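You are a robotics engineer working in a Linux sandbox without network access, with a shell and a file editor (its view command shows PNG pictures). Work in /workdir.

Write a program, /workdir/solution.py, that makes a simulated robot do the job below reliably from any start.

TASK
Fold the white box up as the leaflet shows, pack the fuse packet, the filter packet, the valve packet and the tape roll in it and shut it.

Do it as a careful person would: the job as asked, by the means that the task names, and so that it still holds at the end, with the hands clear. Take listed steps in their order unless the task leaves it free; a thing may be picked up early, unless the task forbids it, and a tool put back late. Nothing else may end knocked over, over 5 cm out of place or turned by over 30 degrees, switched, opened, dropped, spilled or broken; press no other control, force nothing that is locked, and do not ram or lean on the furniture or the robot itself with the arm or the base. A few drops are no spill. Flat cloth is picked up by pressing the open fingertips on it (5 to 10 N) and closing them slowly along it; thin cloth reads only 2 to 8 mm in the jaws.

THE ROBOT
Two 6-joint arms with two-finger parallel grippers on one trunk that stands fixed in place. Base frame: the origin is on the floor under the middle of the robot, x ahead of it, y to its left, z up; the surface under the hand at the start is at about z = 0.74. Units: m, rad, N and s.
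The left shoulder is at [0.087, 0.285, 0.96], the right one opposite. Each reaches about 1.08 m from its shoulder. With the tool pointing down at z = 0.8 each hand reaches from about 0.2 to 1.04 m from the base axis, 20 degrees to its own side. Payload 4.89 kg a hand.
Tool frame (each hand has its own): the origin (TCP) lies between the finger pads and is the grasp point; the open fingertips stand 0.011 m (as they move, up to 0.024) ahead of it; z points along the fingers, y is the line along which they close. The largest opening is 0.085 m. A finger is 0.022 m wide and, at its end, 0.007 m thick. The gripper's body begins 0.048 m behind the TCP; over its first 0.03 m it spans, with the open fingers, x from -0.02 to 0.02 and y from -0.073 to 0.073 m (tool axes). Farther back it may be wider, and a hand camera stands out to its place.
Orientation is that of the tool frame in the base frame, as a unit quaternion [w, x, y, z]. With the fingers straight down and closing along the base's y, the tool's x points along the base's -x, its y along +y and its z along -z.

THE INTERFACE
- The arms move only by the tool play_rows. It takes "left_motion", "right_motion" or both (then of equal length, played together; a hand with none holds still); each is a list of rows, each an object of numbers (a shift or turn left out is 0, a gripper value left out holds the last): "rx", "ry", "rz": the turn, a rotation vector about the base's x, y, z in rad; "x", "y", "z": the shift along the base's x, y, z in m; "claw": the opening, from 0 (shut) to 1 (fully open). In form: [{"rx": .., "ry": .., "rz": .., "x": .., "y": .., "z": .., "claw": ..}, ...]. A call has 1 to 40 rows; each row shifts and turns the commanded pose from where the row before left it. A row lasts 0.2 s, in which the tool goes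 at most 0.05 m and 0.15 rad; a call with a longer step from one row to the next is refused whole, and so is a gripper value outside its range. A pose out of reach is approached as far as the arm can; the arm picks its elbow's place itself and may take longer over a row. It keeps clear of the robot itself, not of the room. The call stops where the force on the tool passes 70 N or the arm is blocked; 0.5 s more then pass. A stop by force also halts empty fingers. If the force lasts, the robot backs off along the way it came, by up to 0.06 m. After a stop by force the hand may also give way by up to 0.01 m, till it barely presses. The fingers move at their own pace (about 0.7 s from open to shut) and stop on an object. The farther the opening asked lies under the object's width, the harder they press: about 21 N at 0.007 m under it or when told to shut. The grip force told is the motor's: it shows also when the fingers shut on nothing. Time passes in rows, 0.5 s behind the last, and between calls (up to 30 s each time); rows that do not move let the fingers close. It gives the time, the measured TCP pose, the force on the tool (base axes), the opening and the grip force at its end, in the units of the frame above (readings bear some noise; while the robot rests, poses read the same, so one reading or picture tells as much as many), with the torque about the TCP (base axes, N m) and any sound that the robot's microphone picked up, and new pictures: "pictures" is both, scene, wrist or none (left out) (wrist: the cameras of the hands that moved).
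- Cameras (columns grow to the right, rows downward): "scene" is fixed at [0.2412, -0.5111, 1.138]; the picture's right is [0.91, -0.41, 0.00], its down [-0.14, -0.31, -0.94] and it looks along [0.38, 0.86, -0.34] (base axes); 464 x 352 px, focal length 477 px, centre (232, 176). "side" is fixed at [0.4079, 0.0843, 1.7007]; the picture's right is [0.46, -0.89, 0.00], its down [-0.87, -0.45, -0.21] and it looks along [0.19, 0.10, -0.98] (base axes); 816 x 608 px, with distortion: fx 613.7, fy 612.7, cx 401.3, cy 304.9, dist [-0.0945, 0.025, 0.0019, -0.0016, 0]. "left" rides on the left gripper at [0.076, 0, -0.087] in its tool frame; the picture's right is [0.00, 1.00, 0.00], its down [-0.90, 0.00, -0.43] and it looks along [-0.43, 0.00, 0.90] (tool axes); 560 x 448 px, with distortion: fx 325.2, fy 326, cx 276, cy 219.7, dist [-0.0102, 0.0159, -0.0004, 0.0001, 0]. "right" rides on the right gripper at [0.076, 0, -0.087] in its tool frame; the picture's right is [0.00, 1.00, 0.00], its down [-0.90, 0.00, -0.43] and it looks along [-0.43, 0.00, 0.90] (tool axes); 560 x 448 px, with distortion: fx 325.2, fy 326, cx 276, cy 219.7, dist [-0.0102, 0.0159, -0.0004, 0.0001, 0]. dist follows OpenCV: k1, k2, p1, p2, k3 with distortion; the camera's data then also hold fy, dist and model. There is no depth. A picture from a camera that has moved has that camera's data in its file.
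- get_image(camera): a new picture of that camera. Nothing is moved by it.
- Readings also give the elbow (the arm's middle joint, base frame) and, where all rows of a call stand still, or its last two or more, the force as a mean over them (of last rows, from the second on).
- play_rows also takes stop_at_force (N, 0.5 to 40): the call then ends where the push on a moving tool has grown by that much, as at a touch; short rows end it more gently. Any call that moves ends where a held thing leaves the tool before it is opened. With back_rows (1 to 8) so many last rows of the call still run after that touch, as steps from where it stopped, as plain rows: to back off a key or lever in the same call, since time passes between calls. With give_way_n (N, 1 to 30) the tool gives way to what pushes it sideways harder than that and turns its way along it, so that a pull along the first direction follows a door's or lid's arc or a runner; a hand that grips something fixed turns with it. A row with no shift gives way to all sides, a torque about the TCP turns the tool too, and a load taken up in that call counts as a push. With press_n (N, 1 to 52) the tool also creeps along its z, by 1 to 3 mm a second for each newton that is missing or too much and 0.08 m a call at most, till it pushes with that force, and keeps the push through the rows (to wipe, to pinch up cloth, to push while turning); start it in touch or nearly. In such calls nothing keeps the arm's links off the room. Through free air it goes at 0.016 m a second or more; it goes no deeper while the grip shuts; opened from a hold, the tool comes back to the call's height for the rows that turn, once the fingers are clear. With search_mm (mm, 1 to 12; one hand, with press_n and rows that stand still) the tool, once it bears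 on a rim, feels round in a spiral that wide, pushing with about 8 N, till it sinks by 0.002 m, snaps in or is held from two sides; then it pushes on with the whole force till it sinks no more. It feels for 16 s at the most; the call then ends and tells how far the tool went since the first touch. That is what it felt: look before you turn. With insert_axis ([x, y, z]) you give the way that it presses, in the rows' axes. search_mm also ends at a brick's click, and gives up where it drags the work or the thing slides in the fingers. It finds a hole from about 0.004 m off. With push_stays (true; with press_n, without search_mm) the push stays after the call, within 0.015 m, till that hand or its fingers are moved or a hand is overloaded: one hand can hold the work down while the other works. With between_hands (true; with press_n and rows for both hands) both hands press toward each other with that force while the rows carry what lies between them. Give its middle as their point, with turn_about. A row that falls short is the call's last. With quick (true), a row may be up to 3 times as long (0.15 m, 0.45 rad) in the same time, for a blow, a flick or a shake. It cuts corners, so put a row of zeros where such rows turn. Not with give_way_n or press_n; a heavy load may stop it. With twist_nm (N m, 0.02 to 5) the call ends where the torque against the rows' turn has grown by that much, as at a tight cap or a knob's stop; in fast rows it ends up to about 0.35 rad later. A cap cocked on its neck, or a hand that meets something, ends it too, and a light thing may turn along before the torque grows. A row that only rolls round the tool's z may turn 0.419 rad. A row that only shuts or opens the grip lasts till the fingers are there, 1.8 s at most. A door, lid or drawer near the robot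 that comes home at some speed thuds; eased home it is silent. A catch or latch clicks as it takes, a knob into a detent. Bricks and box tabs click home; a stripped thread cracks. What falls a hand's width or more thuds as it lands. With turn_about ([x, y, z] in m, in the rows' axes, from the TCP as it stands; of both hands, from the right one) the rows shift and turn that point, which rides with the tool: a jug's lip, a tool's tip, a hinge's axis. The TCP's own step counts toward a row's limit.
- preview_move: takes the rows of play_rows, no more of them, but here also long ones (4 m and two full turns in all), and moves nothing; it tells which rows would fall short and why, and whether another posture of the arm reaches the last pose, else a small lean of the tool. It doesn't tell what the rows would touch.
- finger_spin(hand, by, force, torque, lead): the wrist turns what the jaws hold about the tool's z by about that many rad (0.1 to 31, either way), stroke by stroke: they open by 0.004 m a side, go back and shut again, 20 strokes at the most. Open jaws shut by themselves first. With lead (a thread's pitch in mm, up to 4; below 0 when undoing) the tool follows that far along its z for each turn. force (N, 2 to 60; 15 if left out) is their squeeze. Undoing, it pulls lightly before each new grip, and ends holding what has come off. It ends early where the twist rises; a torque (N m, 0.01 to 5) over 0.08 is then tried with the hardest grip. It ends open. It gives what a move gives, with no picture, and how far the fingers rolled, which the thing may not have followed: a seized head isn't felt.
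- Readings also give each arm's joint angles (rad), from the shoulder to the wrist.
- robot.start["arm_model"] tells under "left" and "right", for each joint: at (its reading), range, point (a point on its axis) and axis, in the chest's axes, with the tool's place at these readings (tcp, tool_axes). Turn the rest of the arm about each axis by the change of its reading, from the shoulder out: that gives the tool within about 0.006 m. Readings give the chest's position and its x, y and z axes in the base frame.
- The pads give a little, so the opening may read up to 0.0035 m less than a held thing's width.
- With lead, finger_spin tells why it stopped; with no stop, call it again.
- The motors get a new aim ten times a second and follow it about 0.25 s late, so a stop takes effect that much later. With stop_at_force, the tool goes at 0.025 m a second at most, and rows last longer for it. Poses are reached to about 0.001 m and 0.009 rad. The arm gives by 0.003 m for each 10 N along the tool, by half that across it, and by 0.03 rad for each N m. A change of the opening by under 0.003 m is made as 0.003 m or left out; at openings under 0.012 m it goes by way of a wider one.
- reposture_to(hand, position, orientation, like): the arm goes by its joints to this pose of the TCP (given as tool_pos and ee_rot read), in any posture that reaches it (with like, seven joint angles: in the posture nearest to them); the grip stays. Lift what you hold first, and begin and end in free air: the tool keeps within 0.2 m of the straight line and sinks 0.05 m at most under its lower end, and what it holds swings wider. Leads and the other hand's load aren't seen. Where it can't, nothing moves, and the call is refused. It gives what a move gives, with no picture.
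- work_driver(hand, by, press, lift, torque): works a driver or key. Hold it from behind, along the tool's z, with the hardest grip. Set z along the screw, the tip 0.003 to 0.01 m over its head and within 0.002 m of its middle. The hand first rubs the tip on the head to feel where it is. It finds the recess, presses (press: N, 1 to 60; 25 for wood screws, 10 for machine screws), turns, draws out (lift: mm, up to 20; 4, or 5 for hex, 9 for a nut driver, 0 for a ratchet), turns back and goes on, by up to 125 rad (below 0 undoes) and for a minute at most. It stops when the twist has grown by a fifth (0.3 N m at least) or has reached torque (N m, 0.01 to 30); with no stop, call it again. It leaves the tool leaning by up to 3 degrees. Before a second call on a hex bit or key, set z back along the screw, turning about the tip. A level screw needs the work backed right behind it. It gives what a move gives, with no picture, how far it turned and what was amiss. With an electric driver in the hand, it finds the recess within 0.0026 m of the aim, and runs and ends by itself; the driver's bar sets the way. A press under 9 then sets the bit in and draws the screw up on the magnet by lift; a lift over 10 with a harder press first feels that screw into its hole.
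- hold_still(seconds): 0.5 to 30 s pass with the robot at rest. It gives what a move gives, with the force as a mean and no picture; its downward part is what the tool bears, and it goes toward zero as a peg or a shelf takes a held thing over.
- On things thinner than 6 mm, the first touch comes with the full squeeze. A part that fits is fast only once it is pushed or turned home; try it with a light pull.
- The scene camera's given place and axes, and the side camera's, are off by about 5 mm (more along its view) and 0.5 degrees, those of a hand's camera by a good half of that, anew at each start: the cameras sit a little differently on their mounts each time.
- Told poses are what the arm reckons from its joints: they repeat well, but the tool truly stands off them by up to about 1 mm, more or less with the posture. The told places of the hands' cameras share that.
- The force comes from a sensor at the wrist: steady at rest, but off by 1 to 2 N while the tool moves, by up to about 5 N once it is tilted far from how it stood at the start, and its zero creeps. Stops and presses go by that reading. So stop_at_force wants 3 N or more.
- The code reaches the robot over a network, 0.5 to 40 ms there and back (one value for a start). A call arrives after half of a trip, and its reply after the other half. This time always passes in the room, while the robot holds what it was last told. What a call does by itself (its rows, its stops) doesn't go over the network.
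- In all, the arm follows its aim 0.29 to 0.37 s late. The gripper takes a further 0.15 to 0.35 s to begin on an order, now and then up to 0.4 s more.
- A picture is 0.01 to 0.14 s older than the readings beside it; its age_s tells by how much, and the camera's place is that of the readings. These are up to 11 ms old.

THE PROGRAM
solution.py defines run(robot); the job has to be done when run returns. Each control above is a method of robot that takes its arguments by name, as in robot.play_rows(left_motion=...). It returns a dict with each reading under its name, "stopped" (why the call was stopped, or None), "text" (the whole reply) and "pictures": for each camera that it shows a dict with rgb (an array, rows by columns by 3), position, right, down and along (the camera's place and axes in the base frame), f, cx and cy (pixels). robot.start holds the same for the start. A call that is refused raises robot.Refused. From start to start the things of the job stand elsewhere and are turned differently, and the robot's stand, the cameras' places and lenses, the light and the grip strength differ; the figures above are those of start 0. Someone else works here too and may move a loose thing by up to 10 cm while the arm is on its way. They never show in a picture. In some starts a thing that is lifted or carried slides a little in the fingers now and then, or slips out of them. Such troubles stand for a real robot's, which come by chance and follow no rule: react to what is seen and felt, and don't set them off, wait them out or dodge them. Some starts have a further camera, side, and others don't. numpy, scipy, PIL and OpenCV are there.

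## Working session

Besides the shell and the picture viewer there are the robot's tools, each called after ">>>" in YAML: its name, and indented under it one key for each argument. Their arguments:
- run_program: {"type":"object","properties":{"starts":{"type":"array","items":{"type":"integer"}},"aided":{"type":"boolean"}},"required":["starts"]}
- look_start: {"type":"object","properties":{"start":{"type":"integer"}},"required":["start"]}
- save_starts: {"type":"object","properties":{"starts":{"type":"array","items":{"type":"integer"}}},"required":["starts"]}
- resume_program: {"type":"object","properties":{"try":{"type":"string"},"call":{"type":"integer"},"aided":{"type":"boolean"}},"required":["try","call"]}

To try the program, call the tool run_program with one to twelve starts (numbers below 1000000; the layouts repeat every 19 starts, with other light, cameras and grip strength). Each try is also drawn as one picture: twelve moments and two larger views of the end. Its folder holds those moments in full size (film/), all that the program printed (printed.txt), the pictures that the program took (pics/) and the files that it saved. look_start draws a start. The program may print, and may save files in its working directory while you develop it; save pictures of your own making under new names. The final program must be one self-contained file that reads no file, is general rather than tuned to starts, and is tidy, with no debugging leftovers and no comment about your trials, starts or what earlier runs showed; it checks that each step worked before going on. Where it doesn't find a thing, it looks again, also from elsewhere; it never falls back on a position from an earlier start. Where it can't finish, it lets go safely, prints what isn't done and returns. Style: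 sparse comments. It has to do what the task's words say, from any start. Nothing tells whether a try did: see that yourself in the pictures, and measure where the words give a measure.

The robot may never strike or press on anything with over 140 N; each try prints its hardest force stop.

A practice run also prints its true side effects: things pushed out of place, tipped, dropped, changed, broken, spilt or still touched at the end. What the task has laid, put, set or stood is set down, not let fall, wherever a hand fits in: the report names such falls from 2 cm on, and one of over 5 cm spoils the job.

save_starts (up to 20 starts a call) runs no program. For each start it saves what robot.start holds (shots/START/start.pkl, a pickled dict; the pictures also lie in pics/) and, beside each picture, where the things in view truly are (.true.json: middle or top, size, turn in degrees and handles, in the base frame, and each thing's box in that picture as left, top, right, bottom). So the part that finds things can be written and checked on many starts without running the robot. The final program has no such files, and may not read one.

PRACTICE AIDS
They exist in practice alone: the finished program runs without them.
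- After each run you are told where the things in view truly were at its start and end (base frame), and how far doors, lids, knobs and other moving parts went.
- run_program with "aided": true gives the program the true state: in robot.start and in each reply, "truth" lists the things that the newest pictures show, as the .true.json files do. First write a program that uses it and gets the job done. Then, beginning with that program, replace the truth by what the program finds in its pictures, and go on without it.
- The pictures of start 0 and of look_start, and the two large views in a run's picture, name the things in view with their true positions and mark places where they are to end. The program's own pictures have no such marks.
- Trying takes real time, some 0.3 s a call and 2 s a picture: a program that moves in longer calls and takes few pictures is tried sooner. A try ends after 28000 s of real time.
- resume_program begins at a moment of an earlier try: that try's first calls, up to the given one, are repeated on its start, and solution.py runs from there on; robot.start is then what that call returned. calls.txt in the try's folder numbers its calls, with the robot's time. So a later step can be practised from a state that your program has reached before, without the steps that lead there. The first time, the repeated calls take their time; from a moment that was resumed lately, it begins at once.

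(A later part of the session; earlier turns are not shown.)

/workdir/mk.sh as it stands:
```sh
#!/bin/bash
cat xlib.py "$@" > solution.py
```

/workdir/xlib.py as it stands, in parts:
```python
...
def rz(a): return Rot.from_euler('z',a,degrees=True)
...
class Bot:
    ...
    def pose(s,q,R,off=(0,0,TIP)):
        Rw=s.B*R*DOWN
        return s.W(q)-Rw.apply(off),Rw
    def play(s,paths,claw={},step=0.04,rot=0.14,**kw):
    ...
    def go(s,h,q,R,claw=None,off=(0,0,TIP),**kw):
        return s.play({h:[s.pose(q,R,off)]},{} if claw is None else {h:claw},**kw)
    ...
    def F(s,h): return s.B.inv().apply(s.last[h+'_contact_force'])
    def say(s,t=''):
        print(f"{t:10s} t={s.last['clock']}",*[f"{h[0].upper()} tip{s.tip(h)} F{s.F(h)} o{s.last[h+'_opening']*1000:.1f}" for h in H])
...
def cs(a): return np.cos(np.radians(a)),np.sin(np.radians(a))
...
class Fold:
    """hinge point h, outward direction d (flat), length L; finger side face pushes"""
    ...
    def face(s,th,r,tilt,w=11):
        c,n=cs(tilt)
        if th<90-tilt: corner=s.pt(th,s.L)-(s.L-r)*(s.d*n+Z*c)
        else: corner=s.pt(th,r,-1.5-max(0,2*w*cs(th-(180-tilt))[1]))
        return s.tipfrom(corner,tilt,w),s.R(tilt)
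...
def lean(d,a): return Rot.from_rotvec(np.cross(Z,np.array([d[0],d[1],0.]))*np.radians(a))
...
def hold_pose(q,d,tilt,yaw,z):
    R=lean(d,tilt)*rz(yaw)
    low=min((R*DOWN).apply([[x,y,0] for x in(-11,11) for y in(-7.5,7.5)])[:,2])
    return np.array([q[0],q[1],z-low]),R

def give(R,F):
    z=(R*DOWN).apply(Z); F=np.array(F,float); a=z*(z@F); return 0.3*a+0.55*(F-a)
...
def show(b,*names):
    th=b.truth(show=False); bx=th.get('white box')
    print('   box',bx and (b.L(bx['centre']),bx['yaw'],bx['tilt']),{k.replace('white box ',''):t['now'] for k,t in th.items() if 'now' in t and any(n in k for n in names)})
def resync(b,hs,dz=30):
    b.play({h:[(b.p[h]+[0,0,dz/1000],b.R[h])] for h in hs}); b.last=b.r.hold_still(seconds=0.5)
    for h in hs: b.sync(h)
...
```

>>> resume_program:
  try: "027_start0"
  call: 284
  aided: true

```text
start 0: the program ran to its end; ended at 472 s after 24 calls; force stops 0; side effects: spares box is still touched; picture: runs/028_start0/film.png
truly, at the start (base frame, m): white box middle [0.522, 0.152, 0.741], turned 6.0 degrees; fuse packet middle [0.692, 0.445, 0.748], turned 167.0 degrees; white box inside top [0.522, 0.154, 0.743], turned 6.0 degrees; filter packet middle [0.735, 0.221, 0.749], turned -12.0 degrees; valve packet middle [0.734, 0.082, 0.749], turned -7.0 degrees; tape roll middle [0.668, -0.051, 0.748], turned -104.0 degrees; white box inner wall middle [0.538, -0.007, 0.741], turned to 0.0 degrees (shut 90.0, open 0.0); white box wall top middle [0.535, 0.02, 0.741], turned to -0.0 degrees (shut 90.0, open 0.0); white box lid middle [0.502, 0.357, 0.741], turned to 0.0 degrees (shut 90.0, open 0.0); white box front wall middle [0.532, 0.047, 0.741], turned to -0.0 degrees (shut 90.0, open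 0.0); white box lid flap middle [0.493, 0.453, 0.741], turned to 0.0 degrees (shut 90.0, open 0.0); white box right lid wing middle [0.607, 0.371, 0.741], turned to 0.0 degrees (shut 90.0, open 0.0); white box back wall middle [0.512, 0.257, 0.741], turned to -0.0 degrees (shut 90.0, open 0.0); white box left lid wing middle [0.397, 0.35, 0.741], turned to 0.0 degrees (shut 90.0, open 0.0); white box right front ear middle [0.647, 0.056, 0.741], turned to -0.0 degrees (shut 90.0, open 0.0); white box left front ear middle [0.417, 0.034, 0.741], turned to -0.0 degrees (shut 90.0, open 0.0)
truly, at the end (base frame, m): white box middle [0.468, -0.082, 0.741], turned 0.0 degrees; fuse packet middle [0.692, 0.445, 0.748], turned 167.0 degrees; white box inside top [0.468, -0.08, 0.743], turned 0.0 degrees; filter packet middle [0.735, 0.221, 0.749], turned -12.0 degrees; valve packet middle [0.734, 0.082, 0.749], turned -7.0 degrees; tape roll middle [0.668, -0.051, 0.748], turned -104.0 degrees; white box inner wall middle [0.468, -0.157, 0.766], turned to 86.1 degrees (shut 90.0, open 0.0); white box wall top middle [0.468, -0.16, 0.789], turned to 93.0 degrees (shut 90.0, open 0.0); white box front wall middle [0.468, -0.164, 0.766], turned to 89.4 degrees (shut 90.0, open 0.0); white box left side middle [0.377, -0.082, 0.766], turned to 91.1 degrees (shut 90.0, open 0.0); white box right side middle [0.559, -0.082, 0.766], turned to 91.1 degrees (shut 90.0, open 0.0); white box left back ear middle [0.405, -0.005, 0.765], turned to 94.1 degrees (shut 90.0, open 0.0); white box right back ear middle [0.533, -0.005, 0.765], turned to 92.6 degrees (shut 90.0, open 0.0); white box back wall middle [0.469, 0.024, 0.746], turned to 10.8 degrees (shut 90.0, open 0.0); white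 box lid flap middle [0.469, 0.188, 0.821], turned to 79.1 degrees (shut 90.0, open 0.0); white box lid middle [0.469, 0.119, 0.776], turned to 8.9 degrees (shut 90.0, open 0.0)
truly, parts that move: white box inner wall turns from 90 (shut) to 0 (open) degrees: 0 at the start, 0 to 102.9 on the way, 86.1 at the end; white box wall top turns from 90 (shut) to 0 (open) degrees: -0 at the start, -0 to 95.1 on the way, 93 at the end; white box lid turns from 90 (shut) to 0 (open) degrees: 0 at the start, 0 to 27.3 on the way, 8.9 at the end; white box front wall turns from 90 (shut) to 0 (open) degrees: -0 at the start, -0 to 89.9 on the way, 89.4 at the end; white box lid flap turns from 90 (shut) to 0 (open) degrees: 0 at the start, 0 to 156.2 on the way, 79.1 at the end; white box right lid wing turns from 90 (shut) to 0 (open) degrees: 0 at the start, 0 to 160.2 on the way, 94.7 at the end; white box back wall turns from 90 (shut) to 0 (open) degrees: -0 at the start, -1.3 to 39.1 on the way, 10.8 at the end; white box left lid wing turns from 90 (shut) to 0 (open) degrees: 0 at the start, -0.1 to 160.1 on the way, 94.6 at the end
hold       t=455.8 L tip[  1.2 282.6  89.4] F[0.4 0.3 0.4] o34.0 R tip[ 0.3 15.   6.2] F[ 0.9  1.  19.5] o0.0
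pinch      t=458.6 L tip[  0.8 282.9  13.6] F[ 1.   2.1 -0.2] o3.2 R tip[ 0.3 15.   6.2] F[ 0.8  1.  19.5] o0.0
   box (array([0., 0., 1.]), 0.0, 0) {'lid flap': 90.4, 'lid': -0.0, 'left back ear': 94.1, 'right back ear': 92.6, 'back wall': 0.1}
(10, 8)    t=460.1 L tip[  1.2 278.1  48.5] F[ 1.6  0.6 -0.5] o3.2 R tip[ 0.5 14.8  6.2] F[ 0.9  0.5 19.5] o0.0
   box (array([ 0., -1.,  1.]), 0.0, 0) {'lid flap': 86.8, 'lid': 5.2, 'left back ear': 94.1, 'right back ear': 92.6, 'back wall': 6.1}
(20, 15)   t=461.6 L tip[  1.1 267.   81.8] F[2.2 2.3 0.5] o3.2 R tip[ 0.3 14.8  6.2] F[ 1.   0.4 19.4] o0.0
   box (array([ 0., -1.,  1.]), 0.0, 0) {'lid flap': 83.0, 'lid': 10.9, 'left back ear': 94.1, 'right back ear': 92.6, 'back wall': 11.7}
(30, 22)   t=463.0 L tip[  1.  250.2 111.8] F[2.5 2.  1.1] o3.2 R tip[ 0.4 14.8  6.2] F[ 1.1  0.9 19.2] o0.0
   box (array([ 0., -1.,  1.]), 0.0, 0) {'lid flap': 79.1, 'lid': 15.0, 'left back ear': 94.1, 'right back ear': 92.6, 'back wall': 18.5}
(45, 32)   t=464.9 L tip[  1.  215.2 151.4] F[2.8 0.7 0.9] o3.2 R tip[ 0.4 14.7  6.2] F[ 1.   0.5 19.4] o0.0
   box (array([ 0., -1.,  1.]), 0.0, 0) {'lid flap': 71.5, 'left back ear': 94.1, 'lid': 24.0, 'right back ear': 92.6, 'back wall': 26.6}
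(60, 42)   t=466.7 L tip[  0.8 172.2 181. ] F[ 4.6 -0.7  1.1] o3.2 R tip[ 0.4 14.7  6.2] F[ 1.1  1.1 19.3] o0.0
   box (array([ 0., -1.,  1.]), 0.0, 0) {'lid flap': 65.8, 'back wall': 39.1, 'left back ear': 94.1, 'right back ear': 92.6, 'lid': 27.3}
let        t=471.7 L tip[  1.1 220.5 162.1] F[2.3 0.1 0.1] o51.7 R tip[ 0.5 14.6  6.2] F[ 0.9  0.2 19.5] o0.0
   box (array([ 0., -1.,  1.]), 0.0, 0) {'left back ear': 94.1, 'right back ear': 92.6, 'back wall': 10.8, 'lid flap': 79.1, 'lid': 8.9}
```

```bash
cd /workdir && cat >> xlib.py <<'EOF'
def lidpose(b0,b1,r,tilt=25):
    c,n=cs(b0); F=Fold((0,81.5+48.1*c),(0,1),153,-90); F.h[2]=1.5+48.1*n
    return F.face(b0+b1,r,tilt)
EOF
cat > e7.py <<'EOF'
def run(robot):
    b=Bot(robot); b.c=np.array([0.468,-0.082,0.74]); b.B=rz(0); h='left'
    N=('back wall','lid','back ear')
    b.go(h,(0,330,170),rz(-45),claw=0)
    p,R=lidpose(11,9,130); b.go(h,p+[0,25,60],R); b.go(h,p+[0,10,0],R)
    for x in [(20,15,130),(35,24,130),(50,33,125),(62,34,90),(78,26,45),(90,18,20),(94,16,18)]:
        b.go(h,*lidpose(*x),step=0.015); b.say(str(x)); show(b,*N)
    b.last=robot.hold_still(seconds=4); show(b,*N); robot.get_image(camera='scene')
    b.play({h:[b.pose(*lidpose(*x)) for x in [(75,16,40),(60,16,80),(45,12,120)]]},step=0.015)
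    p,R=lidpose(45,12,120); b.go(h,p+[0,20,0],R); show(b,*N)
    resync(b,['right'],30); b.go('right',(0,-40,100),lean((0,-1),10)*rz(45)); b.go('right',(0,-78,90),rz(0),claw=0.4)
    b.go('right',(0,-78,12),rz(0),step=0.02); b.go('right',(0,-78,12),rz(0),claw=0); b.say('pinch'); show(b,*N)
    for x in [(60,25,125),(64,40,125),(72,52,125)]:
        b.go(h,*lidpose(*x),step=0.015); b.say(str(x)); show(b,*N)
    robot.get_image(camera='scene')
EOF
./mk.sh e7.py; tail -3 runs/028_start0/calls.txt
```

```text
306 471.7 s play_rows
307 471.7 s get_image
308 471.7 s get_image
```

>>> resume_program:
  try: "028_start0"
  call: 306
  aided: true

```text
start 0: the program ran to its end; ended at 508 s after 37 calls; force stops 0; side effects: spares box front is still touched; spares box inner is still touched; spares box lid is still touched; picture: runs/029_start0/film.png
truly, at the start (base frame, m): white box middle [0.522, 0.152, 0.741], turned 6.0 degrees; fuse packet middle [0.692, 0.445, 0.748], turned 167.0 degrees; white box inside top [0.522, 0.154, 0.743], turned 6.0 degrees; filter packet middle [0.735, 0.221, 0.749], turned -12.0 degrees; valve packet middle [0.734, 0.082, 0.749], turned -7.0 degrees; tape roll middle [0.668, -0.051, 0.748], turned -104.0 degrees; white box inner wall middle [0.538, -0.007, 0.741], turned to 0.0 degrees (shut 90.0, open 0.0); white box wall top middle [0.535, 0.02, 0.741], turned to -0.0 degrees (shut 90.0, open 0.0); white box lid middle [0.502, 0.357, 0.741], turned to 0.0 degrees (shut 90.0, open 0.0); white box front wall middle [0.532, 0.047, 0.741], turned to -0.0 degrees (shut 90.0, open 0.0); white box lid flap middle [0.493, 0.453, 0.741], turned to 0.0 degrees (shut 90.0, open 0.0); white box right lid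 wing middle [0.607, 0.371, 0.741], turned to 0.0 degrees (shut 90.0, open 0.0); white box back wall middle [0.512, 0.257, 0.741], turned to -0.0 degrees (shut 90.0, open 0.0); white box left lid wing middle [0.397, 0.35, 0.741], turned to 0.0 degrees (shut 90.0, open 0.0); white box right front ear middle [0.647, 0.056, 0.741], turned to -0.0 degrees (shut 90.0, open 0.0); white box left front ear middle [0.417, 0.034, 0.741], turned to -0.0 degrees (shut 90.0, open 0.0)
truly, at the end (base frame, m): white box middle [0.467, -0.082, 0.742], turned 0.0 degrees; fuse packet middle [0.692, 0.445, 0.748], turned 167.0 degrees; white box inside top [0.467, -0.08, 0.744], turned 0.0 degrees; filter packet middle [0.735, 0.221, 0.749], turned -12.0 degrees; valve packet middle [0.734, 0.082, 0.749], turned -7.0 degrees; tape roll middle [0.668, -0.051, 0.748], turned -104.0 degrees; white box front wall middle [0.468, -0.163, 0.766], turned to 90.0 degrees (shut 90.0, open 0.0); white box inner wall middle [0.468, -0.157, 0.766], turned to 87.8 degrees (shut 90.0, open 0.0); white box wall top middle [0.468, -0.16, 0.789], turned to 92.8 degrees (shut 90.0, open 0.0); white box lid middle [0.467, -0.038, 0.858], turned to 28.0 degrees (shut 90.0, open 0.0); white box lid flap middle [0.467, -0.094, 0.918], turned to 79.0 degrees (shut 90.0, open 0.0); white box right lid wing middle [0.553, -0.055, 0.852], turned to 94.6 degrees (shut 90.0, open 0.0); white box left lid wing middle [0.382, -0.056, 0.852], turned to 94.5 degrees (shut 90.0, open 0.0); white box right side middle [0.558, -0.081, 0.767], turned to 91.1 degrees (shut 90.0, open 0.0); white box left side middle [0.376, -0.082, 0.766], turned to 91.1 degrees (shut 90.0, open 0.0); white box back wall middle [0.467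, 0.0, 0.767], turned to 90.6 degrees (shut 90.0, open 0.0)
truly, parts that move: white box inner wall turns from 90 (shut) to 0 (open) degrees: 0 at the start, 0 to 87.8 on the way, 87.8 at the end; white box wall top turns from 90 (shut) to 0 (open) degrees: -0 at the start, -0 to 93.1 on the way, 92.8 at the end; white box lid turns from 90 (shut) to 0 (open) degrees: 0 at the start, 0 to 28 on the way, 28 at the end; white box front wall turns from 90 (shut) to 0 (open) degrees: -0 at the start, -0 to 90 on the way, 90 at the end; white box lid flap turns from 90 (shut) to 0 (open) degrees: 0 at the start, 0 to 91.6 on the way, 79 at the end; white box right lid wing turns from 90 (shut) to 0 (open) degrees: 0 at the start, 0 to 94.7 on the way, 94.6 at the end; white box back wall turns from 90 (shut) to 0 (open) degrees: -0 at the start, -0.1 to 90.8 on the way, 90.6 at the end; white box left lid wing turns from 90 (shut) to 0 (open) degrees: 0 at the start, 0 to 94.6 on the way, 94.5 at the end
-0.7  1.7 -0.9] o0.0 R tip[ 0.3 15.6  6. ] F[ 1.  -0.1 19.6] o0.0
   box (array([0., 0., 1.]), 0.0, 0) {'lid flap': 79.1, 'lid': 27.2, 'back wall': 54.8, 'left back ear': 94.1, 'right back ear': 92.6}
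(62, 34, 90) t=483.0 L tip[  0.3 106.  129.5] F[-0.2  1.2  0.2] o0.0 R tip[ 0.2 15.5  6. ] F[ 1.1  0.1 19.8] o0.0
   box (array([0., 0., 1.]), 0.0, 0) {'lid': 24.5, 'lid flap': 79.1, 'back wall': 68.9, 'left back ear': 94.1, 'right back ear': 92.6}
(78, 26, 45) t=484.2 L tip[ 0.4 91.9 88.5] F[-1.6  1.9  0.5] o0.0 R tip[ 0.2 15.5  6. ] F[ 0.6  0.2 19.8] o0.0
   box (array([0., 0., 1.]), 0.0, 0) {'lid': 22.5, 'back wall': 80.5, 'left back ear': 94.1, 'right back ear': 92.6, 'left lid wing': 94.5}
(90, 18, 20) t=485.3 L tip[ 0.1 86.8 65.4] F[-0.7  2.4  0.8] o0.0 R tip[ 0.2 15.5  6. ] F[ 1.4  0.  19.5] o0.0
   box (array([0., 0., 1.]), 0.0, 0) {'lid': 18.6, 'back wall': 90.0, 'left back ear': 94.1, 'right back ear': 92.6, 'left lid wing': 94.5}
(94, 16, 18) t=486.2 L tip[ 0.1 85.7 64.7] F[-3.3  8.3  5.4] o0.0 R tip[ 0.2 15.4  6. ] F[ 1.5 -1.3 18.9] o0.0
   box (array([0., 0., 1.]), 0.0, 0) {'lid': 19.7, 'back wall': 90.7, 'left back ear': 94.7, 'right back ear': 94.6, 'left lid wing': 94.5}
   box (array([1., 0., 1.]), 0.0, 0) {'lid': 19.7, 'back wall': 90.8, 'left back ear': 95.4, 'right back ear': 95.3, 'left lid wing': 94.5}
   box (array([1., 0., 1.]), 0.0, 0) {'lid flap': 79.0, 'lid': 10.6, 'back wall': 43.3, 'left back ear': 94.2, 'right back ear': 92.7}
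pinch      t=502.9 L tip[  0.  216.3 128.4] F[-1.4  0.8 -1.2] o0.0 R tip[  0.6 -77.7  12.6] F[ 0.7 -0.2  0.7] o9.5
   box (array([0., 1., 2.]), 0.0, 0) {'lid flap': 79.0, 'lid': 10.4, 'left lid wing': 94.5, 'right lid wing': 94.6, 'left back ear': 94.2}
(60, 25, 125) t=504.9 L tip[ -0.  128.  162.1] F[-1.2  1.  -0.7] o0.0 R tip[  0.6 -77.7  12.5] F[ 0.3 -0.7  0.7] o9.5
   box (array([-1.,  1.,  2.]), 0.0, 0) {'lid flap': 79.0, 'lid': 14.2, 'right lid wing': 94.6, 'left lid wing': 94.5, 'back wall': 68.4}
(64, 40, 125) t=506.2 L tip[  0.6  83.6 161.6] F[-1.3  2.2 -0.9] o0.0 R tip[  0.5 -77.8  12.5] F[ 0.  -1.1  0.7] o9.5
   box (array([-1.,  1.,  2.]), 0.0, 0) {'lid flap': 79.0, 'lid': 17.1, 'right lid wing': 94.6, 'left lid wing': 94.5, 'back wall': 81.6}
(72, 52, 125) t=507.7 L tip[  0.9  37.5 146.5] F[-1.7  1.7 -0.3] o0.0 R tip[  0.6 -77.9  12.5] F[ 0.6 -1.5  0.8] o9.5
   box (array([-1.,  0.,  2.]), 0.0, 1) {'lid': 28.0, 'lid flap': 79.0, 'right lid wing': 94.6, 'left lid wing': 94.5, 'back wall': 90.6}
```

```bash
cd /workdir && tail -3 runs/029_start0/calls.txt; cat > e8.py <<'EOF'
def run(robot):
    b=Bot(robot); b.c=np.array([0.467,-0.082,0.74]); b.B=rz(0); h='left'
    N=('back wall','lid')
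    b.go(h,*lidpose(90,40,120),step=0.015); b.say(); show(b,*N)
    b.go('right',(0,-78,12),rz(0),claw=0.3); show(b,*N)
    b.go('right',(0,-80,60),lean((0,-1),8)); b.go('right',(0,-110,75),lean((0,-1),50),claw=0); b.say('away'); show(b,*N)
    for x in [(90,55,120),(90,70,120)]:
        b.go(h,*lidpose(*x),step=0.015); b.say(str(x)); show(b,*N)
    R=lean((0,-1),50)
    for v in (-85,-78,-72):
        b.go('right',(0,v,72),R,step=0.005); b.say(str(v)); show(b,*N)
    robot.get_image(camera='scene')
    for b1,v,z in [(74,-73,66),(78,-75,60)]:
        b.play({h:[b.pose(*lidpose(90,b1,120))],'right':[b.pose((0,v,z),R)]},step=0.004); b.say(str(b1)); show(b,*N)
    b.go('right',(0,-120,70),R); show(b,*N)
    robot.get_image(camera='scene')
EOF
./mk.sh e8.py
```

```text
341 507.7 s play_rows
342 507.7 s get_image
343 507.7 s get_image
```

>>> resume_program:
  try: "029_start0"
  call: 341
  aided: true

```text
start 0: the program ran to its end; ended at 523 s after 25 calls; force stops 0; side effects: spares box flap is still touched; spares box lid is still touched; picture: runs/030_start0/film.png
truly, at the start (base frame, m): white box middle [0.522, 0.152, 0.741], turned 6.0 degrees; fuse packet middle [0.692, 0.445, 0.748], turned 167.0 degrees; white box inside top [0.522, 0.154, 0.743], turned 6.0 degrees; filter packet middle [0.735, 0.221, 0.749], turned -12.0 degrees; valve packet middle [0.734, 0.082, 0.749], turned -7.0 degrees; tape roll middle [0.668, -0.051, 0.748], turned -104.0 degrees; white box inner wall middle [0.538, -0.007, 0.741], turned to 0.0 degrees (shut 90.0, open 0.0); white box wall top middle [0.535, 0.02, 0.741], turned to -0.0 degrees (shut 90.0, open 0.0); white box lid middle [0.502, 0.357, 0.741], turned to 0.0 degrees (shut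 90.0, open 0.0); white box front wall middle [0.532, 0.047, 0.741], turned to -0.0 degrees (shut 90.0, open 0.0); white box lid flap middle [0.493, 0.453, 0.741], turned to 0.0 degrees (shut 90.0, open 0.0); white box right lid wing middle [0.607, 0.371, 0.741], turned to 0.0 degrees (shut 90.0, open 0.0); white box back wall middle [0.512, 0.257, 0.741], turned to -0.0 degrees (shut 90.0, open 0.0); white box left lid wing middle [0.397, 0.35, 0.741], turned to 0.0 degrees (shut 90.0, open 0.0); white box right front ear middle [0.647, 0.056, 0.741], turned to -0.0 degrees (shut 90.0, open 0.0); white box left front ear middle [0.417, 0.034, 0.741], turned to -0.0 degrees (shut 90.0, open 0.0)
truly, at the end (base frame, m): white box middle [0.465, -0.25, 0.742], turned 0.0 degrees; fuse packet middle [0.692, 0.445, 0.748], turned 167.0 degrees; white box inside top [0.465, -0.248, 0.743], turned 0.0 degrees; filter packet middle [0.735, 0.221, 0.749], turned -12.0 degrees; valve packet middle [0.734, 0.082, 0.749], turned -7.0 degrees; tape roll middle [0.668, -0.051, 0.748], turned -104.0 degrees; white box lid middle [0.466, -0.111, 0.851], turned to 16.3 degrees (shut 90.0, open 0.0); white box lid flap middle [0.466, -0.101, 0.93], turned to 88.4 degrees (shut 90.0, open 0.0); white box left lid wing middle [0.38, -0.126, 0.86], turned to 94.5 degrees (shut 90.0, open 0.0); white box right lid wing middle [0.552, -0.127, 0.86], turned to 94.5 degrees (shut 90.0, open 0.0); white box back wall middle [0.466, -0.153, 0.761], turned to 52.3 degrees (shut 90.0, open 0.0); white box right back ear middle [0.53, -0.173, 0.765], turned to 92.2 degrees (shut 90.0, open 0.0); white box left back ear middle [0.402, -0.173, 0.765], turned to 93.7 degrees (shut 90.0, open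 0.0); white box right side middle [0.556, -0.25, 0.766], turned to 91.1 degrees (shut 90.0, open 0.0); white box left side middle [0.374, -0.249, 0.766], turned to 91.1 degrees (shut 90.0, open 0.0); white box wall top middle [0.465, -0.328, 0.789], turned to 90.8 degrees (shut 90.0, open 0.0)
truly, parts that move: white box inner wall turns from 90 (shut) to 0 (open) degrees: 0 at the start, 0 to 88.4 on the way, 88.4 at the end; white box wall top turns from 90 (shut) to 0 (open) degrees: -0 at the start, -0 to 93 on the way, 90.8 at the end; white box lid turns from 90 (shut) to 0 (open) degrees: 0 at the start, 0 to 33.5 on the way, 16.3 at the end; white box front wall turns from 90 (shut) to 0 (open) degrees: -0 at the start, -0 to 90 on the way, 89.4 at the end; white box lid flap turns from 90 (shut) to 0 (open) degrees: 0 at the start, 0 to 88.4 on the way, 88.4 at the end; white box right lid wing turns from 90 (shut) to 0 (open) degrees: 0 at the start, 0 to 94.6 on the way, 94.5 at the end; white box back wall turns from 90 (shut) to 0 (open) degrees: -0 at the start, -0 to 90.8 on the way, 52.3 at the end; white box left lid wing turns from 90 (shut) to 0 (open) degrees: 0 at the start, 0 to 94.5 on the way, 94.5 at the end
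   0.7] o9.5
   box (array([ 1., -2.,  4.]), 0.0, 2) {'lid': 33.5, 'lid flap': 73.2, 'left lid wing': 94.5, 'right lid wing': 94.6, 'back wall': 90.7}
   box (array([  0., -11.,   1.]), -1.0, 0) {'lid': 31.7, 'lid flap': 79.7, 'left lid wing': 94.5, 'right lid wing': 94.6, 'back wall': 90.7}
away       t=513.0 L tip[ -0.6  15.8 138.1] F[-1.3  1.9 -0.3] o0.0 R tip[   0.2 -109.9   75.4] F[0.  1.  3.2] o0.0
   box (array([  -1., -105.,    2.]), 0.0, 0) {'lid': 19.1, 'lid flap': 73.9, 'left lid wing': 94.5, 'right lid wing': 94.6, 'back wall': 66.5}
(90, 55, 120) t=514.3 L tip[ -0.4  -6.1 115.5] F[-1.7  1.2 -0.4] o0.0 R tip[  -0.  -109.9   75.1] F[0.6 0.7 3.6] o0.0
   box (array([  -1., -134.,    2.]), 0.0, 0) {'lid': 18.3, 'lid flap': 74.0, 'left lid wing': 94.5, 'right lid wing': 94.6, 'back wall': 62.9}
(90, 70, 120) t=515.4 L tip[ -0.7 -20.5  89.4] F[-1.4  1.  -1.1] o0.0 R tip[  -0.  -109.9   75.2] F[0.7 0.7 3.6] o0.0
   box (array([  -2., -152.,    1.]), 0.0, 0) {'lid': 17.0, 'lid flap': 74.0, 'left lid wing': 94.5, 'right lid wing': 94.5, 'back wall': 58.9}
-85        t=517.3 L tip[ -0.7 -20.5  89.4] F[-1.2  1.3 -1.2] o0.0 R tip[ -0.3 -84.7  72.3] F[0.7 0.4 3.5] o0.0
   box (array([  -2., -157.,    1.]), 0.0, 0) {'lid': 16.5, 'back wall': 56.5, 'lid flap': 74.0, 'left lid wing': 94.5, 'right lid wing': 94.5}
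-78        t=518.3 L tip[ -0.7 -20.5  89.4] F[-1.1  1.3 -1.2] o0.0 R tip[ -0.3 -77.7  72.3] F[0.7 0.7 3.4] o0.0
   box (array([  -2., -157.,    1.]), 0.0, 0) {'lid': 16.4, 'back wall': 56.2, 'lid flap': 74.0, 'left lid wing': 94.5, 'right lid wing': 94.5}
-72        t=519.4 L tip[ -0.7 -20.5  89.4] F[-1.   1.1 -1.4] o0.0 R tip[ -0.3 -71.8  72.5] F[0.2 0.5 3.4] o0.0
   box (array([  -2., -158.,    1.]), 0.0, 0) {'lid': 16.4, 'back wall': 55.9, 'lid flap': 74.0, 'left lid wing': 94.5, 'right lid wing': 94.5}
74         t=520.5 L tip[ -0.4 -22.9  83.2] F[-1.3  0.8 -0.7] o0.0 R tip[ -0.5 -73.1  66.3] F[0.1 1.  3.9] o0.0
   box (array([  -2., -161.,    1.]), 0.0, 0) {'lid': 16.2, 'back wall': 54.7, 'lid flap': 77.4, 'left lid wing': 94.5, 'right lid wing': 94.5}
78         t=521.5 L tip[ -0.3 -24.8  76.3] F[-0.8  1.3 -0.4] o0.0 R tip[  0.1 -75.2  59.9] F[0.5 1.  3.2] o0.0
   box (array([  -2., -167.,    1.]), 0.0, 0) {'lid': 16.6, 'back wall': 52.0, 'lid flap': 88.3, 'left lid wing': 94.5, 'right lid wing': 94.5}
   box (array([  -2., -168.,    1.]), 0.0, 0) {'lid': 16.3, 'lid flap': 88.4, 'left lid wing': 94.5, 'right lid wing': 94.5, 'back wall': 52.2}
```

```bash
cd /workdir
cat > e8.py <<'EOF'
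def run(robot):
    b=Bot(robot); b.c=np.array([0.467,-0.082,0.74]); b.B=rz(0); h='left'
    N=('back wall','lid','wall top')
    b.play({h:[b.pose(*lidpose(*x)) for x in [(80,16,120),(60,12,120),(45,12,120)]]},step=0.02)
    b.go('right',(0,-78,12),rz(0),claw=0.4)
    b.go('right',(0,-78,80),rz(0)); b.go('right',(0,-78,80),lean((0,-1),42),claw=0)
    p,R=hold_pose((0,-79+7.5*.74),(0,-1),42,0,51)
    b.go('right',p+[0,0,4],R); b.say(); b.go('right',p-give(R,(0,0,28)),R,step=0.003); b.say('hold'); show(b,*N)
    for x in [(65,14,125),(85,18,125),(90,30,125),(90,45,125),(90,63,125)]:
        b.go(h,*lidpose(*x),step=0.015); b.say(str(x)); show(b,*N)
    b.go('right',p+[0,0,3],R,step=0.003); b.say('off'); show(b,*N)
    R=lean((0,-1),50)
    b.go('right',(0,-100,66),R); b.go(h,*lidpose(90,70,125),step=0.015); show(b,*N)
    for v in (-85,-78,-72):
        b.go('right',(0,v,72),R,step=0.005); b.say(str(v)); show(b,*N)
    robot.get_image(camera='scene')
    for b1,v,z in [(74,-73,66),(78,-75,60)]:
        b.play({h:[b.pose(*lidpose(90,b1,125))],'right':[b.pose((0,v,z),R)]},step=0.004); b.say(str(b1)); show(b,*N)
    b.go('right',(0,-120,70),R); show(b,*N)
    robot.get_image(camera='scene')
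EOF
./mk.sh e8.py
```

```text
(no output)
```

>>> resume_program:
  try: "029_start0"
  call: 341
  aided: true

```text
start 0: the program ran to its end; ended at 535 s after 36 calls; force stops 0; side effects: spares box lid is still touched; picture: runs/031_start0/film.png
truly, at the start (base frame, m): white box middle [0.522, 0.152, 0.741], turned 6.0 degrees; fuse packet middle [0.692, 0.445, 0.748], turned 167.0 degrees; white box inside top [0.522, 0.154, 0.743], turned 6.0 degrees; filter packet middle [0.735, 0.221, 0.749], turned -12.0 degrees; valve packet middle [0.734, 0.082, 0.749], turned -7.0 degrees; tape roll middle [0.668, -0.051, 0.748], turned -104.0 degrees; white box inner wall middle [0.538, -0.007, 0.741], turned to 0.0 degrees (shut 90.0, open 0.0); white box wall top middle [0.535, 0.02, 0.741], turned to -0.0 degrees (shut 90.0, open 0.0); white box lid middle [0.502, 0.357, 0.741], turned to 0.0 degrees (shut 90.0, open 0.0); white box front wall middle [0.532, 0.047, 0.741], turned to -0.0 degrees (shut 90.0, open 0.0); white box lid flap middle [0.493, 0.453, 0.741], turned to 0.0 degrees (shut 90.0, open 0.0); white box right lid wing middle [0.607, 0.371, 0.741], turned to 0.0 degrees (shut 90.0, open 0.0); white box back wall middle [0.512, 0.257, 0.741], turned to -0.0 degrees (shut 90.0, open 0.0); white box left lid wing middle [0.397, 0.35, 0.741], turned to 0.0 degrees (shut 90.0, open 0.0); white box right front ear middle [0.647, 0.056, 0.741], turned to -0.0 degrees (shut 90.0, open 0.0); white box left front ear middle [0.417, 0.034, 0.741], turned to -0.0 degrees (shut 90.0, open 0.0)
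truly, at the end (base frame, m): white box middle [0.469, -0.085, 0.741], turned 0.0 degrees; fuse packet middle [0.692, 0.445, 0.748], turned 167.0 degrees; filter packet middle [0.735, 0.221, 0.749], turned -12.0 degrees; valve packet middle [0.734, 0.082, 0.749], turned -7.0 degrees; tape roll middle [0.668, -0.051, 0.748], turned -104.0 degrees; white box lid middle [0.469, -0.078, 0.806], turned to 77.0 degrees (shut 90.0, open 0.0); white box lid flap middle [0.469, -0.155, 0.803], turned to 96.8 degrees (shut 90.0, open 0.0); white box wall top middle [0.469, -0.163, 0.789], turned to 91.2 degrees (shut 90.0, open 0.0); white box front wall middle [0.469, -0.166, 0.766], turned to 89.4 degrees (shut 90.0, open 0.0); white box inner wall middle [0.469, -0.159, 0.766], turned to 88.0 degrees (shut 90.0, open 0.0); white box left lid wing middle [0.383, -0.086, 0.789], turned to 94.5 degrees (shut 90.0, open 0.0); white box right lid wing middle [0.554, -0.085, 0.789], turned to 94.6 degrees (shut 90.0, open 0.0); white box left side middle [0.378, -0.085, 0.766], turned to 91.1 degrees (shut 90.0, open 0.0); white box right side middle [0.56, -0.084, 0.766], turned to 91.1 degrees (shut 90.0, open 0.0); white box back wall middle [0.468, -0.003, 0.766], turned to 90.5 degrees (shut 90.0, open 0.0); heater bar middle [0.708, -0.21, 0.746], turned 0.0 degrees
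truly, parts that move: white box inner wall turns from 90 (shut) to 0 (open) degrees: 0 at the start, 0 to 88 on the way, 88 at the end; white box wall top turns from 90 (shut) to 0 (open) degrees: -0 at the start, -0 to 92.8 on the way, 91.2 at the end; white box lid turns from 90 (shut) to 0 (open) degrees: 0 at the start, 0 to 77 on the way, 77 at the end; white box front wall turns from 90 (shut) to 0 (open) degrees: -0 at the start, -0 to 90 on the way, 89.4 at the end; white box lid flap turns from 90 (shut) to 0 (open) degrees: 0 at the start, 0 to 103.3 on the way, 96.8 at the end; white box right lid wing turns from 90 (shut) to 0 (open) degrees: 0 at the start, 0 to 94.6 on the way, 94.6 at the end; white box back wall turns from 90 (shut) to 0 (open) degrees: -0 at the start, -0 to 90.6 on the way, 90.5 at the end; white box left lid wing turns from 90 (shut) to 0 (open) degrees: 0 at the start, 0 to 94.5 on the way, 94.5 at the end
g': 94.6, 'back wall': 90.6}
(90, 45, 125) t=523.1 L tip[ -0.9   4.3 134.9] F[-0.6  1.7  0.1] o0.0 R tip[  0.9 -78.4  51.9] F[-0.9 -0.8 24.3] o0.0
   box (array([1., 0., 5.]), 0.0, 3) {'wall top': 91.2, 'lid': 43.0, 'lid flap': 79.0, 'left lid wing': 94.5, 'right lid wing': 94.6, 'back wall': 90.6}
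(90, 63, 125) t=524.4 L tip[ -0.2 -19.2 103.7] F[-0.7  1.6  0.2] o0.0 R tip[  1.  -77.9  51.9] F[-0.3  0.8 24.1] o0.0
   box (array([1., 0., 5.]), 0.0, 2) {'wall top': 91.2, 'lid': 61.8, 'lid flap': 79.0, 'left lid wing': 94.5, 'right lid wing': 94.6, 'back wall': 90.6}
off        t=526.1 L tip[ -0.4 -18.7 103.2] F[-1.2  1.3  0.2] o0.0 R tip[ -0.3 -74.1  59. ] F[0.9 0.6 2.3] o0.0
   box (array([ 1., -1.,  1.]), 0.0, 0) {'wall top': 91.2, 'lid flap': 79.0, 'lid': 61.9, 'left lid wing': 94.5, 'right lid wing': 94.6, 'back wall': 90.6}
   box (array([ 2., -3.,  1.]), 0.0, 0) {'lid': 68.1, 'lid flap': 79.0, 'wall top': 91.2, 'left lid wing': 94.5, 'right lid wing': 94.6, 'back wall': 90.6}
-85        t=529.2 L tip[ -0.3 -24.3  91.1] F[-1.2  1.2  0.9] o0.0 R tip[ -0.2 -85.5  72.5] F[0.2 1.1 3.8] o0.0
   box (array([ 2., -3.,  1.]), 0.0, 0) {'lid flap': 81.1, 'lid': 68.4, 'wall top': 91.2, 'left lid wing': 94.5, 'right lid wing': 94.6, 'back wall': 90.6}
-78        t=530.3 L tip[ -0.3 -24.2  91.1] F[-1.4  1.6  0.9] o0.0 R tip[ -0.1 -78.7  72.7] F[0.7 0.  3.2] o0.0
   box (array([ 2., -3.,  1.]), 0.0, 0) {'lid flap': 91.9, 'wall top': 91.2, 'lid': 68.4, 'left lid wing': 94.5, 'right lid wing': 94.6, 'back wall': 90.6}
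-72        t=531.4 L tip[ -0.2 -24.1  91.3] F[-1.4  2.1  1.2] o0.0 R tip[  0.1 -72.7  72.6] F[-0.2 -1.   3.1] o0.0
   box (array([ 2., -3.,  1.]), 0.0, 0) {'lid flap': 103.1, 'wall top': 91.2, 'lid': 68.4, 'left lid wing': 94.5, 'right lid wing': 94.6, 'back wall': 90.5}
74         t=532.5 L tip[ -0.3 -27.1  84.5] F[-2.4  1.2  0.9] o0.0 R tip[ -0.1 -73.8  66.4] F[0.5 0.6 3.8] o0.0
   box (array([ 2., -3.,  1.]), 0.0, 0) {'lid flap': 103.3, 'wall top': 91.2, 'lid': 72.6, 'left lid wing': 94.5, 'right lid wing': 94.6, 'back wall': 90.6}
78         t=533.5 L tip[ -0.2 -29.6  77.9] F[-0.8  1.6  0.3] o0.0 R tip[  0.3 -75.8  60.1] F[ 0.3 -0.1  3.4] o0.0
   box (array([ 2., -3.,  1.]), 0.0, 0) {'lid flap': 101.2, 'wall top': 91.2, 'lid': 76.6, 'left lid wing': 94.5, 'right lid wing': 94.6, 'back wall': 90.6}
   box (array([ 2., -3.,  1.]), 0.0, 0) {'lid': 77.0, 'lid flap': 96.8, 'wall top': 91.2, 'left lid wing': 94.5, 'right lid wing': 94.6, 'back wall': 90.5}
```

```bash
cd /workdir && sed "s/'left lid wing'/lw/;s/'right lid wing'/rw/;s/array//" runs/031_start0/printed.txt | head -20; tail -3 runs/031_start0/calls.txt
```

```text
           t=515.4 L tip[ -0.6 195.9 128.5] F[-1.2  0.6 -1. ] o0.0 R tip[ -0.2 -73.3  60.5] F[0.8 0.8 2.8] o0.0
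hold       t=517.2 L tip[ -0.9 196.1 128.7] F[-0.8  0.7 -1.1] o0.0 R tip[ -0.1 -77.2  52.1] F[-3.3  1.7 25.3] o0.0
   box (([0., 0., 4.]), 0.0, 2) {'wall top': 91.2, 'lid flap': 79.0, 'lid': 10.9, lw: 94.5, rw: 94.6, 'back wall': 44.1}
(65, 14, 125) t=518.9 L tip[ -0.8 137.6 163.4] F[-1.2  1.2 -1.5] o0.0 R tip[  0.  -77.9  52. ] F[-2.2  0.5 24.7] o0.0
   box (([1., 0., 5.]), 0.0, 2) {'wall top': 91.2, 'lid flap': 79.0, 'lid': 12.9, lw: 94.5, rw: 94.6, 'back wall': 62.9}
(85, 18, 125) t=520.6 L tip[ -0.7  69.  167. ] F[-0.9  1.2 -1.1] o0.0 R tip[  0.4 -78.1  52.1] F[-1.7 -0.4 24.3] o0.0
   box (([1., 0., 5.]), 0.0, 3) {'wall top': 91.2, 'lid flap': 79.0, 'lid': 17.2, lw: 94.5, rw: 94.6, 'back wall': 83.6}
(90, 30, 125) t=521.9 L tip[ -0.9  30.7 154.4] F[-1.1  2.4 -0.3] o0.0 R tip[  0.6 -78.2  52.1] F[-1.   0.3 23.9] o0.0
   box (([1., 0., 5.]), 0.0, 3) {'wall top': 91.2, 'lid': 27.2, 'lid flap': 79.0, lw: 94.5, rw: 94.6, 'back wall': 90.6}
(90, 45, 125) t=523.1 L tip[ -0.9   4.3 134.9] F[-0.6  1.7  0.1] o0.0 R tip[  0.9 -78.4  51.9] F[-0.9 -0.8 24.3] o0.0
   box (([1., 0., 5.]), 0.0, 3) {'wall top': 91.2, 'lid': 43.0, 'lid flap': 79.0, lw: 94.5, rw: 94.6, 'back wall': 90.6}
(90, 63, 125) t=524.4 L tip[ -0.2 -19.2 103.7] F[-0.7  1.6  0.2] o0.0 R tip[  1.  -77.9  51.9] F[-0.3  0.8 24.1] o0.0
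   box (([1., 0., 5.]), 0.0, 2) {'wall top': 91.2, 'lid': 61.8, 'lid flap': 79.0, lw: 94.5, rw: 94.6, 'back wall': 90.6}
off        t=526.1 L tip[ -0.4 -18.7 103.2] F[-1.2  1.3  0.2] o0.0 R tip[ -0.3 -74.1  59. ] F[0.9 0.6 2.3] o0.0
   box (([ 1., -1.,  1.]), 0.0, 0) {'wall top': 91.2, 'lid flap': 79.0, 'lid': 61.9, lw: 94.5, rw: 94.6, 'back wall': 90.6}
   box (([ 2., -3.,  1.]), 0.0, 0) {'lid': 68.1, 'lid flap': 79.0, 'wall top': 91.2, lw: 94.5, rw: 94.6, 'back wall': 90.6}
-85        t=529.2 L tip[ -0.3 -24.3  91.1] F[-1.2  1.2  0.9] o0.0 R tip[ -0.2 -85.5  72.5] F[0.2 1.1 3.8] o0.0
   box (([ 2., -3.,  1.]), 0.0, 0) {'lid flap': 81.1, 'lid': 68.4, 'wall top': 91.2, lw: 94.5, rw: 94.6, 'back wall': 90.6}
-78        t=530.3 L tip[ -0.3 -24.2  91.1] F[-1.4  1.6  0.9] o0.0 R tip[ -0.1 -78.7  72.7] F[0.7 0.  3.2] o0.0
   box (([ 2., -3.,  1.]), 0.0, 0) {'lid flap': 91.9, 'wall top': 91.2, 'lid': 68.4, lw: 94.5, rw: 94.6, 'back wall': 90.6}
375 534.6 s play_rows
376 534.6 s get_image
377 534.7 s get_image
```

```bash
cd /workdir && cat > e9.py <<'EOF'
def run(robot):
    b=Bot(robot); b.c=np.array([0.469,-0.085,0.74]); b.B=rz(0); h='left'
    N=('back wall','lid','wall top')
    for x in [(90,84,125),(90,88,125),(90,90,125),(90,92,125),(90,94,125)]:
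        b.go(h,*lidpose(*x),step=0.003); b.say(str(x)); show(b,*N)
    b.last=robot.hold_still(seconds=2)
    for x in [(90,88,125),(90,84,125),(90,78,125)]:
        b.go(h,*lidpose(*x),step=0.003); b.say(str(x)); show(b,*N)
    robot.get_image(camera='scene')
EOF
./mk.sh e9.py
```

```text
(no output)
```

>>> resume_program:
  try: "031_start0"
  call: 375
  aided: true

```text
start 0: the program ran to its end; ended at 548 s after 18 calls; force stops 0; side effects: spares box lid is still touched; picture: runs/032_start0/film.png
truly, at the start (base frame, m): white box middle [0.522, 0.152, 0.741], turned 6.0 degrees; fuse packet middle [0.692, 0.445, 0.748], turned 167.0 degrees; white box inside top [0.522, 0.154, 0.743], turned 6.0 degrees; filter packet middle [0.735, 0.221, 0.749], turned -12.0 degrees; valve packet middle [0.734, 0.082, 0.749], turned -7.0 degrees; tape roll middle [0.668, -0.051, 0.748], turned -104.0 degrees; white box inner wall middle [0.538, -0.007, 0.741], turned to 0.0 degrees (shut 90.0, open 0.0); white box wall top middle [0.535, 0.02, 0.741], turned to -0.0 degrees (shut 90.0, open 0.0); white box lid middle [0.502, 0.357, 0.741], turned to 0.0 degrees (shut 90.0, open 0.0); white box front wall middle [0.532, 0.047, 0.741], turned to -0.0 degrees (shut 90.0, open 0.0); white box lid flap middle [0.493, 0.453, 0.741], turned to 0.0 degrees (shut 90.0, open 0.0); white box right lid wing middle [0.607, 0.371, 0.741], turned to 0.0 degrees (shut 90.0, open 0.0); white box back wall middle [0.512, 0.257, 0.741], turned to -0.0 degrees (shut 90.0, open 0.0); white box left lid wing middle [0.397, 0.35, 0.741], turned to 0.0 degrees (shut 90.0, open 0.0); white box right front ear middle [0.647, 0.056, 0.741], turned to -0.0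 degrees (shut 90.0, open 0.0); white box left front ear middle [0.417, 0.034, 0.741], turned to -0.0 degrees (shut 90.0, open 0.0)
truly, at the end (base frame, m): white box middle [0.47, -0.088, 0.741], turned 0.0 degrees; fuse packet middle [0.692, 0.445, 0.748], turned 167.0 degrees; filter packet middle [0.735, 0.221, 0.749], turned -12.0 degrees; valve packet middle [0.734, 0.082, 0.749], turned -7.0 degrees; tape roll middle [0.668, -0.051, 0.748], turned -104.0 degrees; white box lid middle [0.47, -0.078, 0.806], turned to 81.5 degrees (shut 90.0, open 0.0); white box lid flap middle [0.47, -0.157, 0.802], turned to 91.7 degrees (shut 90.0, open 0.0); white box wall top middle [0.47, -0.167, 0.789], turned to 91.1 degrees (shut 90.0, open 0.0); white box front wall middle [0.47, -0.17, 0.766], turned to 89.4 degrees (shut 90.0, open 0.0); white box inner wall middle [0.47, -0.163, 0.766], turned to 88.0 degrees (shut 90.0, open 0.0); white box left lid wing middle [0.384, -0.086, 0.788], turned to 94.4 degrees (shut 90.0, open 0.0); white box right lid wing middle [0.555, -0.085, 0.788], turned to 94.5 degrees (shut 90.0, open 0.0); white box left side middle [0.379, -0.089, 0.766], turned to 91.1 degrees (shut 90.0, open 0.0); white box right side middle [0.561, -0.087, 0.766], turned to 91.1 degrees (shut 90.0, open 0.0); white box back wall middle [0.469, -0.005, 0.766], turned to 86.3 degrees (shut 90.0, open 0.0); heater bar middle [0.708, -0.21, 0.746], turned 0.0 degrees
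truly, parts that move: white box inner wall turns from 90 (shut) to 0 (open) degrees: 0 at the start, 0 to 88 on the way, 88 at the end; white box wall top turns from 90 (shut) to 0 (open) degrees: -0 at the start, -0 to 92.8 on the way, 91.1 at the end; white box lid turns from 90 (shut) to 0 (open) degrees: 0 at the start, 0 to 91.9 on the way, 81.5 at the end; white box front wall turns from 90 (shut) to 0 (open) degrees: -0 at the start, -0 to 90 on the way, 89.4 at the end; white box lid flap turns from 90 (shut) to 0 (open) degrees: 0 at the start, 0 to 103.3 on the way, 91.7 at the end; white box right lid wing turns from 90 (shut) to 0 (open) degrees: 0 at the start, 0 to 94.6 on the way, 94.5 at the end; white box back wall turns from 90 (shut) to 0 (open) degrees: -0 at the start, -0 to 90.6 on the way, 86.3 at the end; white box left lid wing turns from 90 (shut) to 0 (open) degrees: 0 at the start, 0 to 94.5 on the way, 94.4 at the end
(90, 84, 125) t=536.4 L tip[ -0.3 -32.2  66.5] F[-1.   0.8  0.2] o0.0 R tip[  -2.4 -117.8   70.4] F[0.8 0.8 4.1] o0.0
   box (array([ 1., -3.,  1.]), 0.0, 0) {'lid': 83.1, 'wall top': 91.2, 'lid flap': 95.2, 'left lid wing': 94.5, 'right lid wing': 94.6, 'back wall': 90.6}
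(90, 88, 125) t=537.6 L tip[ -0.9 -32.5  59.3] F[-1.7  0.4  0.3] o0.0 R tip[  -2.4 -117.8   70.4] F[0.8 0.5 3.9] o0.0
   box (array([ 1., -3.,  1.]), 0.0, 0) {'lid': 87.3, 'wall top': 91.2, 'lid flap': 92.6, 'left lid wing': 94.5, 'right lid wing': 94.6, 'back wall': 90.6}
(90, 90, 125) t=538.7 L tip[ -0.3 -33.5  55.6] F[-1.2  0.3  0.7] o0.0 R tip[  -2.4 -117.7   70.4] F[0.8 0.8 3.6] o0.0
   box (array([ 1., -3.,  1.]), 0.0, 0) {'lid': 89.2, 'wall top': 91.2, 'lid flap': 91.6, 'left lid wing': 94.5, 'right lid wing': 94.5, 'back wall': 90.6}
(90, 92, 125) t=539.8 L tip[ -0.4 -33.4  52. ] F[-2.   0.7  0.3] o0.0 R tip[  -2.4 -117.7   70.4] F[0.8 0.8 4. ] o0.0
   box (array([ 1., -3.,  1.]), 0.0, 0) {'lid': 91.3, 'wall top': 91.1, 'lid flap': 91.6, 'left lid wing': 94.5, 'right lid wing': 94.5, 'back wall': 90.6}
(90, 94, 125) t=540.9 L tip[ -0.5 -34.2  50.5] F[-2.1  1.2  6.1] o0.0 R tip[  -2.5 -117.8   70.5] F[0.7 0.9 3.6] o0.0
   box (array([ 1., -3.,  1.]), 0.0, 0) {'lid': 91.9, 'wall top': 91.1, 'lid flap': 91.6, 'left lid wing': 94.5, 'right lid wing': 94.5, 'back wall': 90.6}
(90, 88, 125) t=544.9 L tip[ -0.3 -32.9  59. ] F[-1.8  0.5 -0.6] o0.0 R tip[  -2.4 -117.7   70.4] F[0.6 0.8 4.2] o0.0
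   box (array([ 1., -3.,  1.]), 0.0, 0) {'lid': 89.0, 'wall top': 91.1, 'lid flap': 91.4, 'left lid wing': 94.5, 'right lid wing': 94.5, 'back wall': 88.9}
(90, 84, 125) t=546.1 L tip[ -0.2 -32.6  66.2] F[-1.7  1.5 -0.5] o0.0 R tip[  -2.4 -117.7   70.4] F[0.8 0.8 3.7] o0.0
   box (array([ 1., -3.,  1.]), 0.0, 0) {'lid': 86.3, 'lid flap': 91.6, 'wall top': 91.1, 'left lid wing': 94.5, 'right lid wing': 94.5, 'back wall': 87.7}
(90, 78, 125) t=547.6 L tip[ -0.2 -29.9  77.5] F[-1.4  0.3 -1.2] o0.0 R tip[  -2.4 -117.7   70.4] F[0.8 0.6 3.6] o0.0
   box (array([ 1., -3.,  1.]), 0.0, 0) {'lid': 81.5, 'lid flap': 91.7, 'wall top': 91.1, 'left lid wing': 94.4, 'right lid wing': 94.5, 'back wall': 86.3}
```

```bash
cd /workdir && cat > pr.sh <<'EOF'
#!/bin/bash
d=$(ls -d runs/* | tail -1); [ -n "$2" ] && d=$(ls -d runs/$2*)
sed "s/'left lid wing'/lw/;s/'right lid wing'/rw/;s/array//;s/  */ /g" $d/printed.txt | head -${1:-30}; tail -3 $d/calls.txt
EOF
chmod +x pr.sh; ./pr.sh 10
```

```text
(90, 84, 125) t=536.4 L tip[ -0.3 -32.2 66.5] F[-1. 0.8 0.2] o0.0 R tip[ -2.4 -117.8 70.4] F[0.8 0.8 4.1] o0.0
 box (([ 1., -3., 1.]), 0.0, 0) {'lid': 83.1, 'wall top': 91.2, 'lid flap': 95.2, lw: 94.5, rw: 94.6, 'back wall': 90.6}
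(90, 88, 125) t=537.6 L tip[ -0.9 -32.5 59.3] F[-1.7 0.4 0.3] o0.0 R tip[ -2.4 -117.8 70.4] F[0.8 0.5 3.9] o0.0
 box (([ 1., -3., 1.]), 0.0, 0) {'lid': 87.3, 'wall top': 91.2, 'lid flap': 92.6, lw: 94.5, rw: 94.6, 'back wall': 90.6}
(90, 90, 125) t=538.7 L tip[ -0.3 -33.5 55.6] F[-1.2 0.3 0.7] o0.0 R tip[ -2.4 -117.7 70.4] F[0.8 0.8 3.6] o0.0
 box (([ 1., -3., 1.]), 0.0, 0) {'lid': 89.2, 'wall top': 91.2, 'lid flap': 91.6, lw: 94.5, rw: 94.5, 'back wall': 90.6}
(90, 92, 125) t=539.8 L tip[ -0.4 -33.4 52. ] F[-2. 0.7 0.3] o0.0 R tip[ -2.4 -117.7 70.4] F[0.8 0.8 4. ] o0.0
 box (([ 1., -3., 1.]), 0.0, 0) {'lid': 91.3, 'wall top': 91.1, 'lid flap': 91.6, lw: 94.5, rw: 94.5, 'back wall': 90.6}
(90, 94, 125) t=540.9 L tip[ -0.5 -34.2 50.5] F[-2.1 1.2 6.1] o0.0 R tip[ -2.5 -117.8 70.5] F[0.7 0.9 3.6] o0.0
 box (([ 1., -3., 1.]), 0.0, 0) {'lid': 91.9, 'wall top': 91.1, 'lid flap': 91.6, lw: 94.5, rw: 94.5, 'back wall': 90.6}
391 547.6 s play_rows
392 547.6 s get_image
393 547.6 s get_image
```

```bash
cd /workdir && cat > e9.py <<'EOF'
def run(robot):
    b=Bot(robot); b.c=np.array([0.469,-0.085,0.74]); b.B=rz(0); h='left'
    N=('back wall','lid','wall top')
    b.go('right',(0,-180,120),lean((0,-1),40))
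    R=rz(-90)
    b.go(h,(0,-45,76),R,step=0.005)
    for z in (52,46,42,38,35):
        b.go(h,(0,-50,z),R,step=0.003); b.say(str(z)); show(b,*N)
    b.last=robot.hold_still(seconds=20); print(b.last['text'][-200:])
    robot.get_image(camera='scene');robot.get_image(camera='left')
    for z in (52,60,80,110):
        b.go(h,(0,-50,z),R,step=0.003); b.say(str(z)); show(b,*N)
    robot.get_image(camera='scene')
EOF
./mk.sh e9.py
```

```text
(no output)
```

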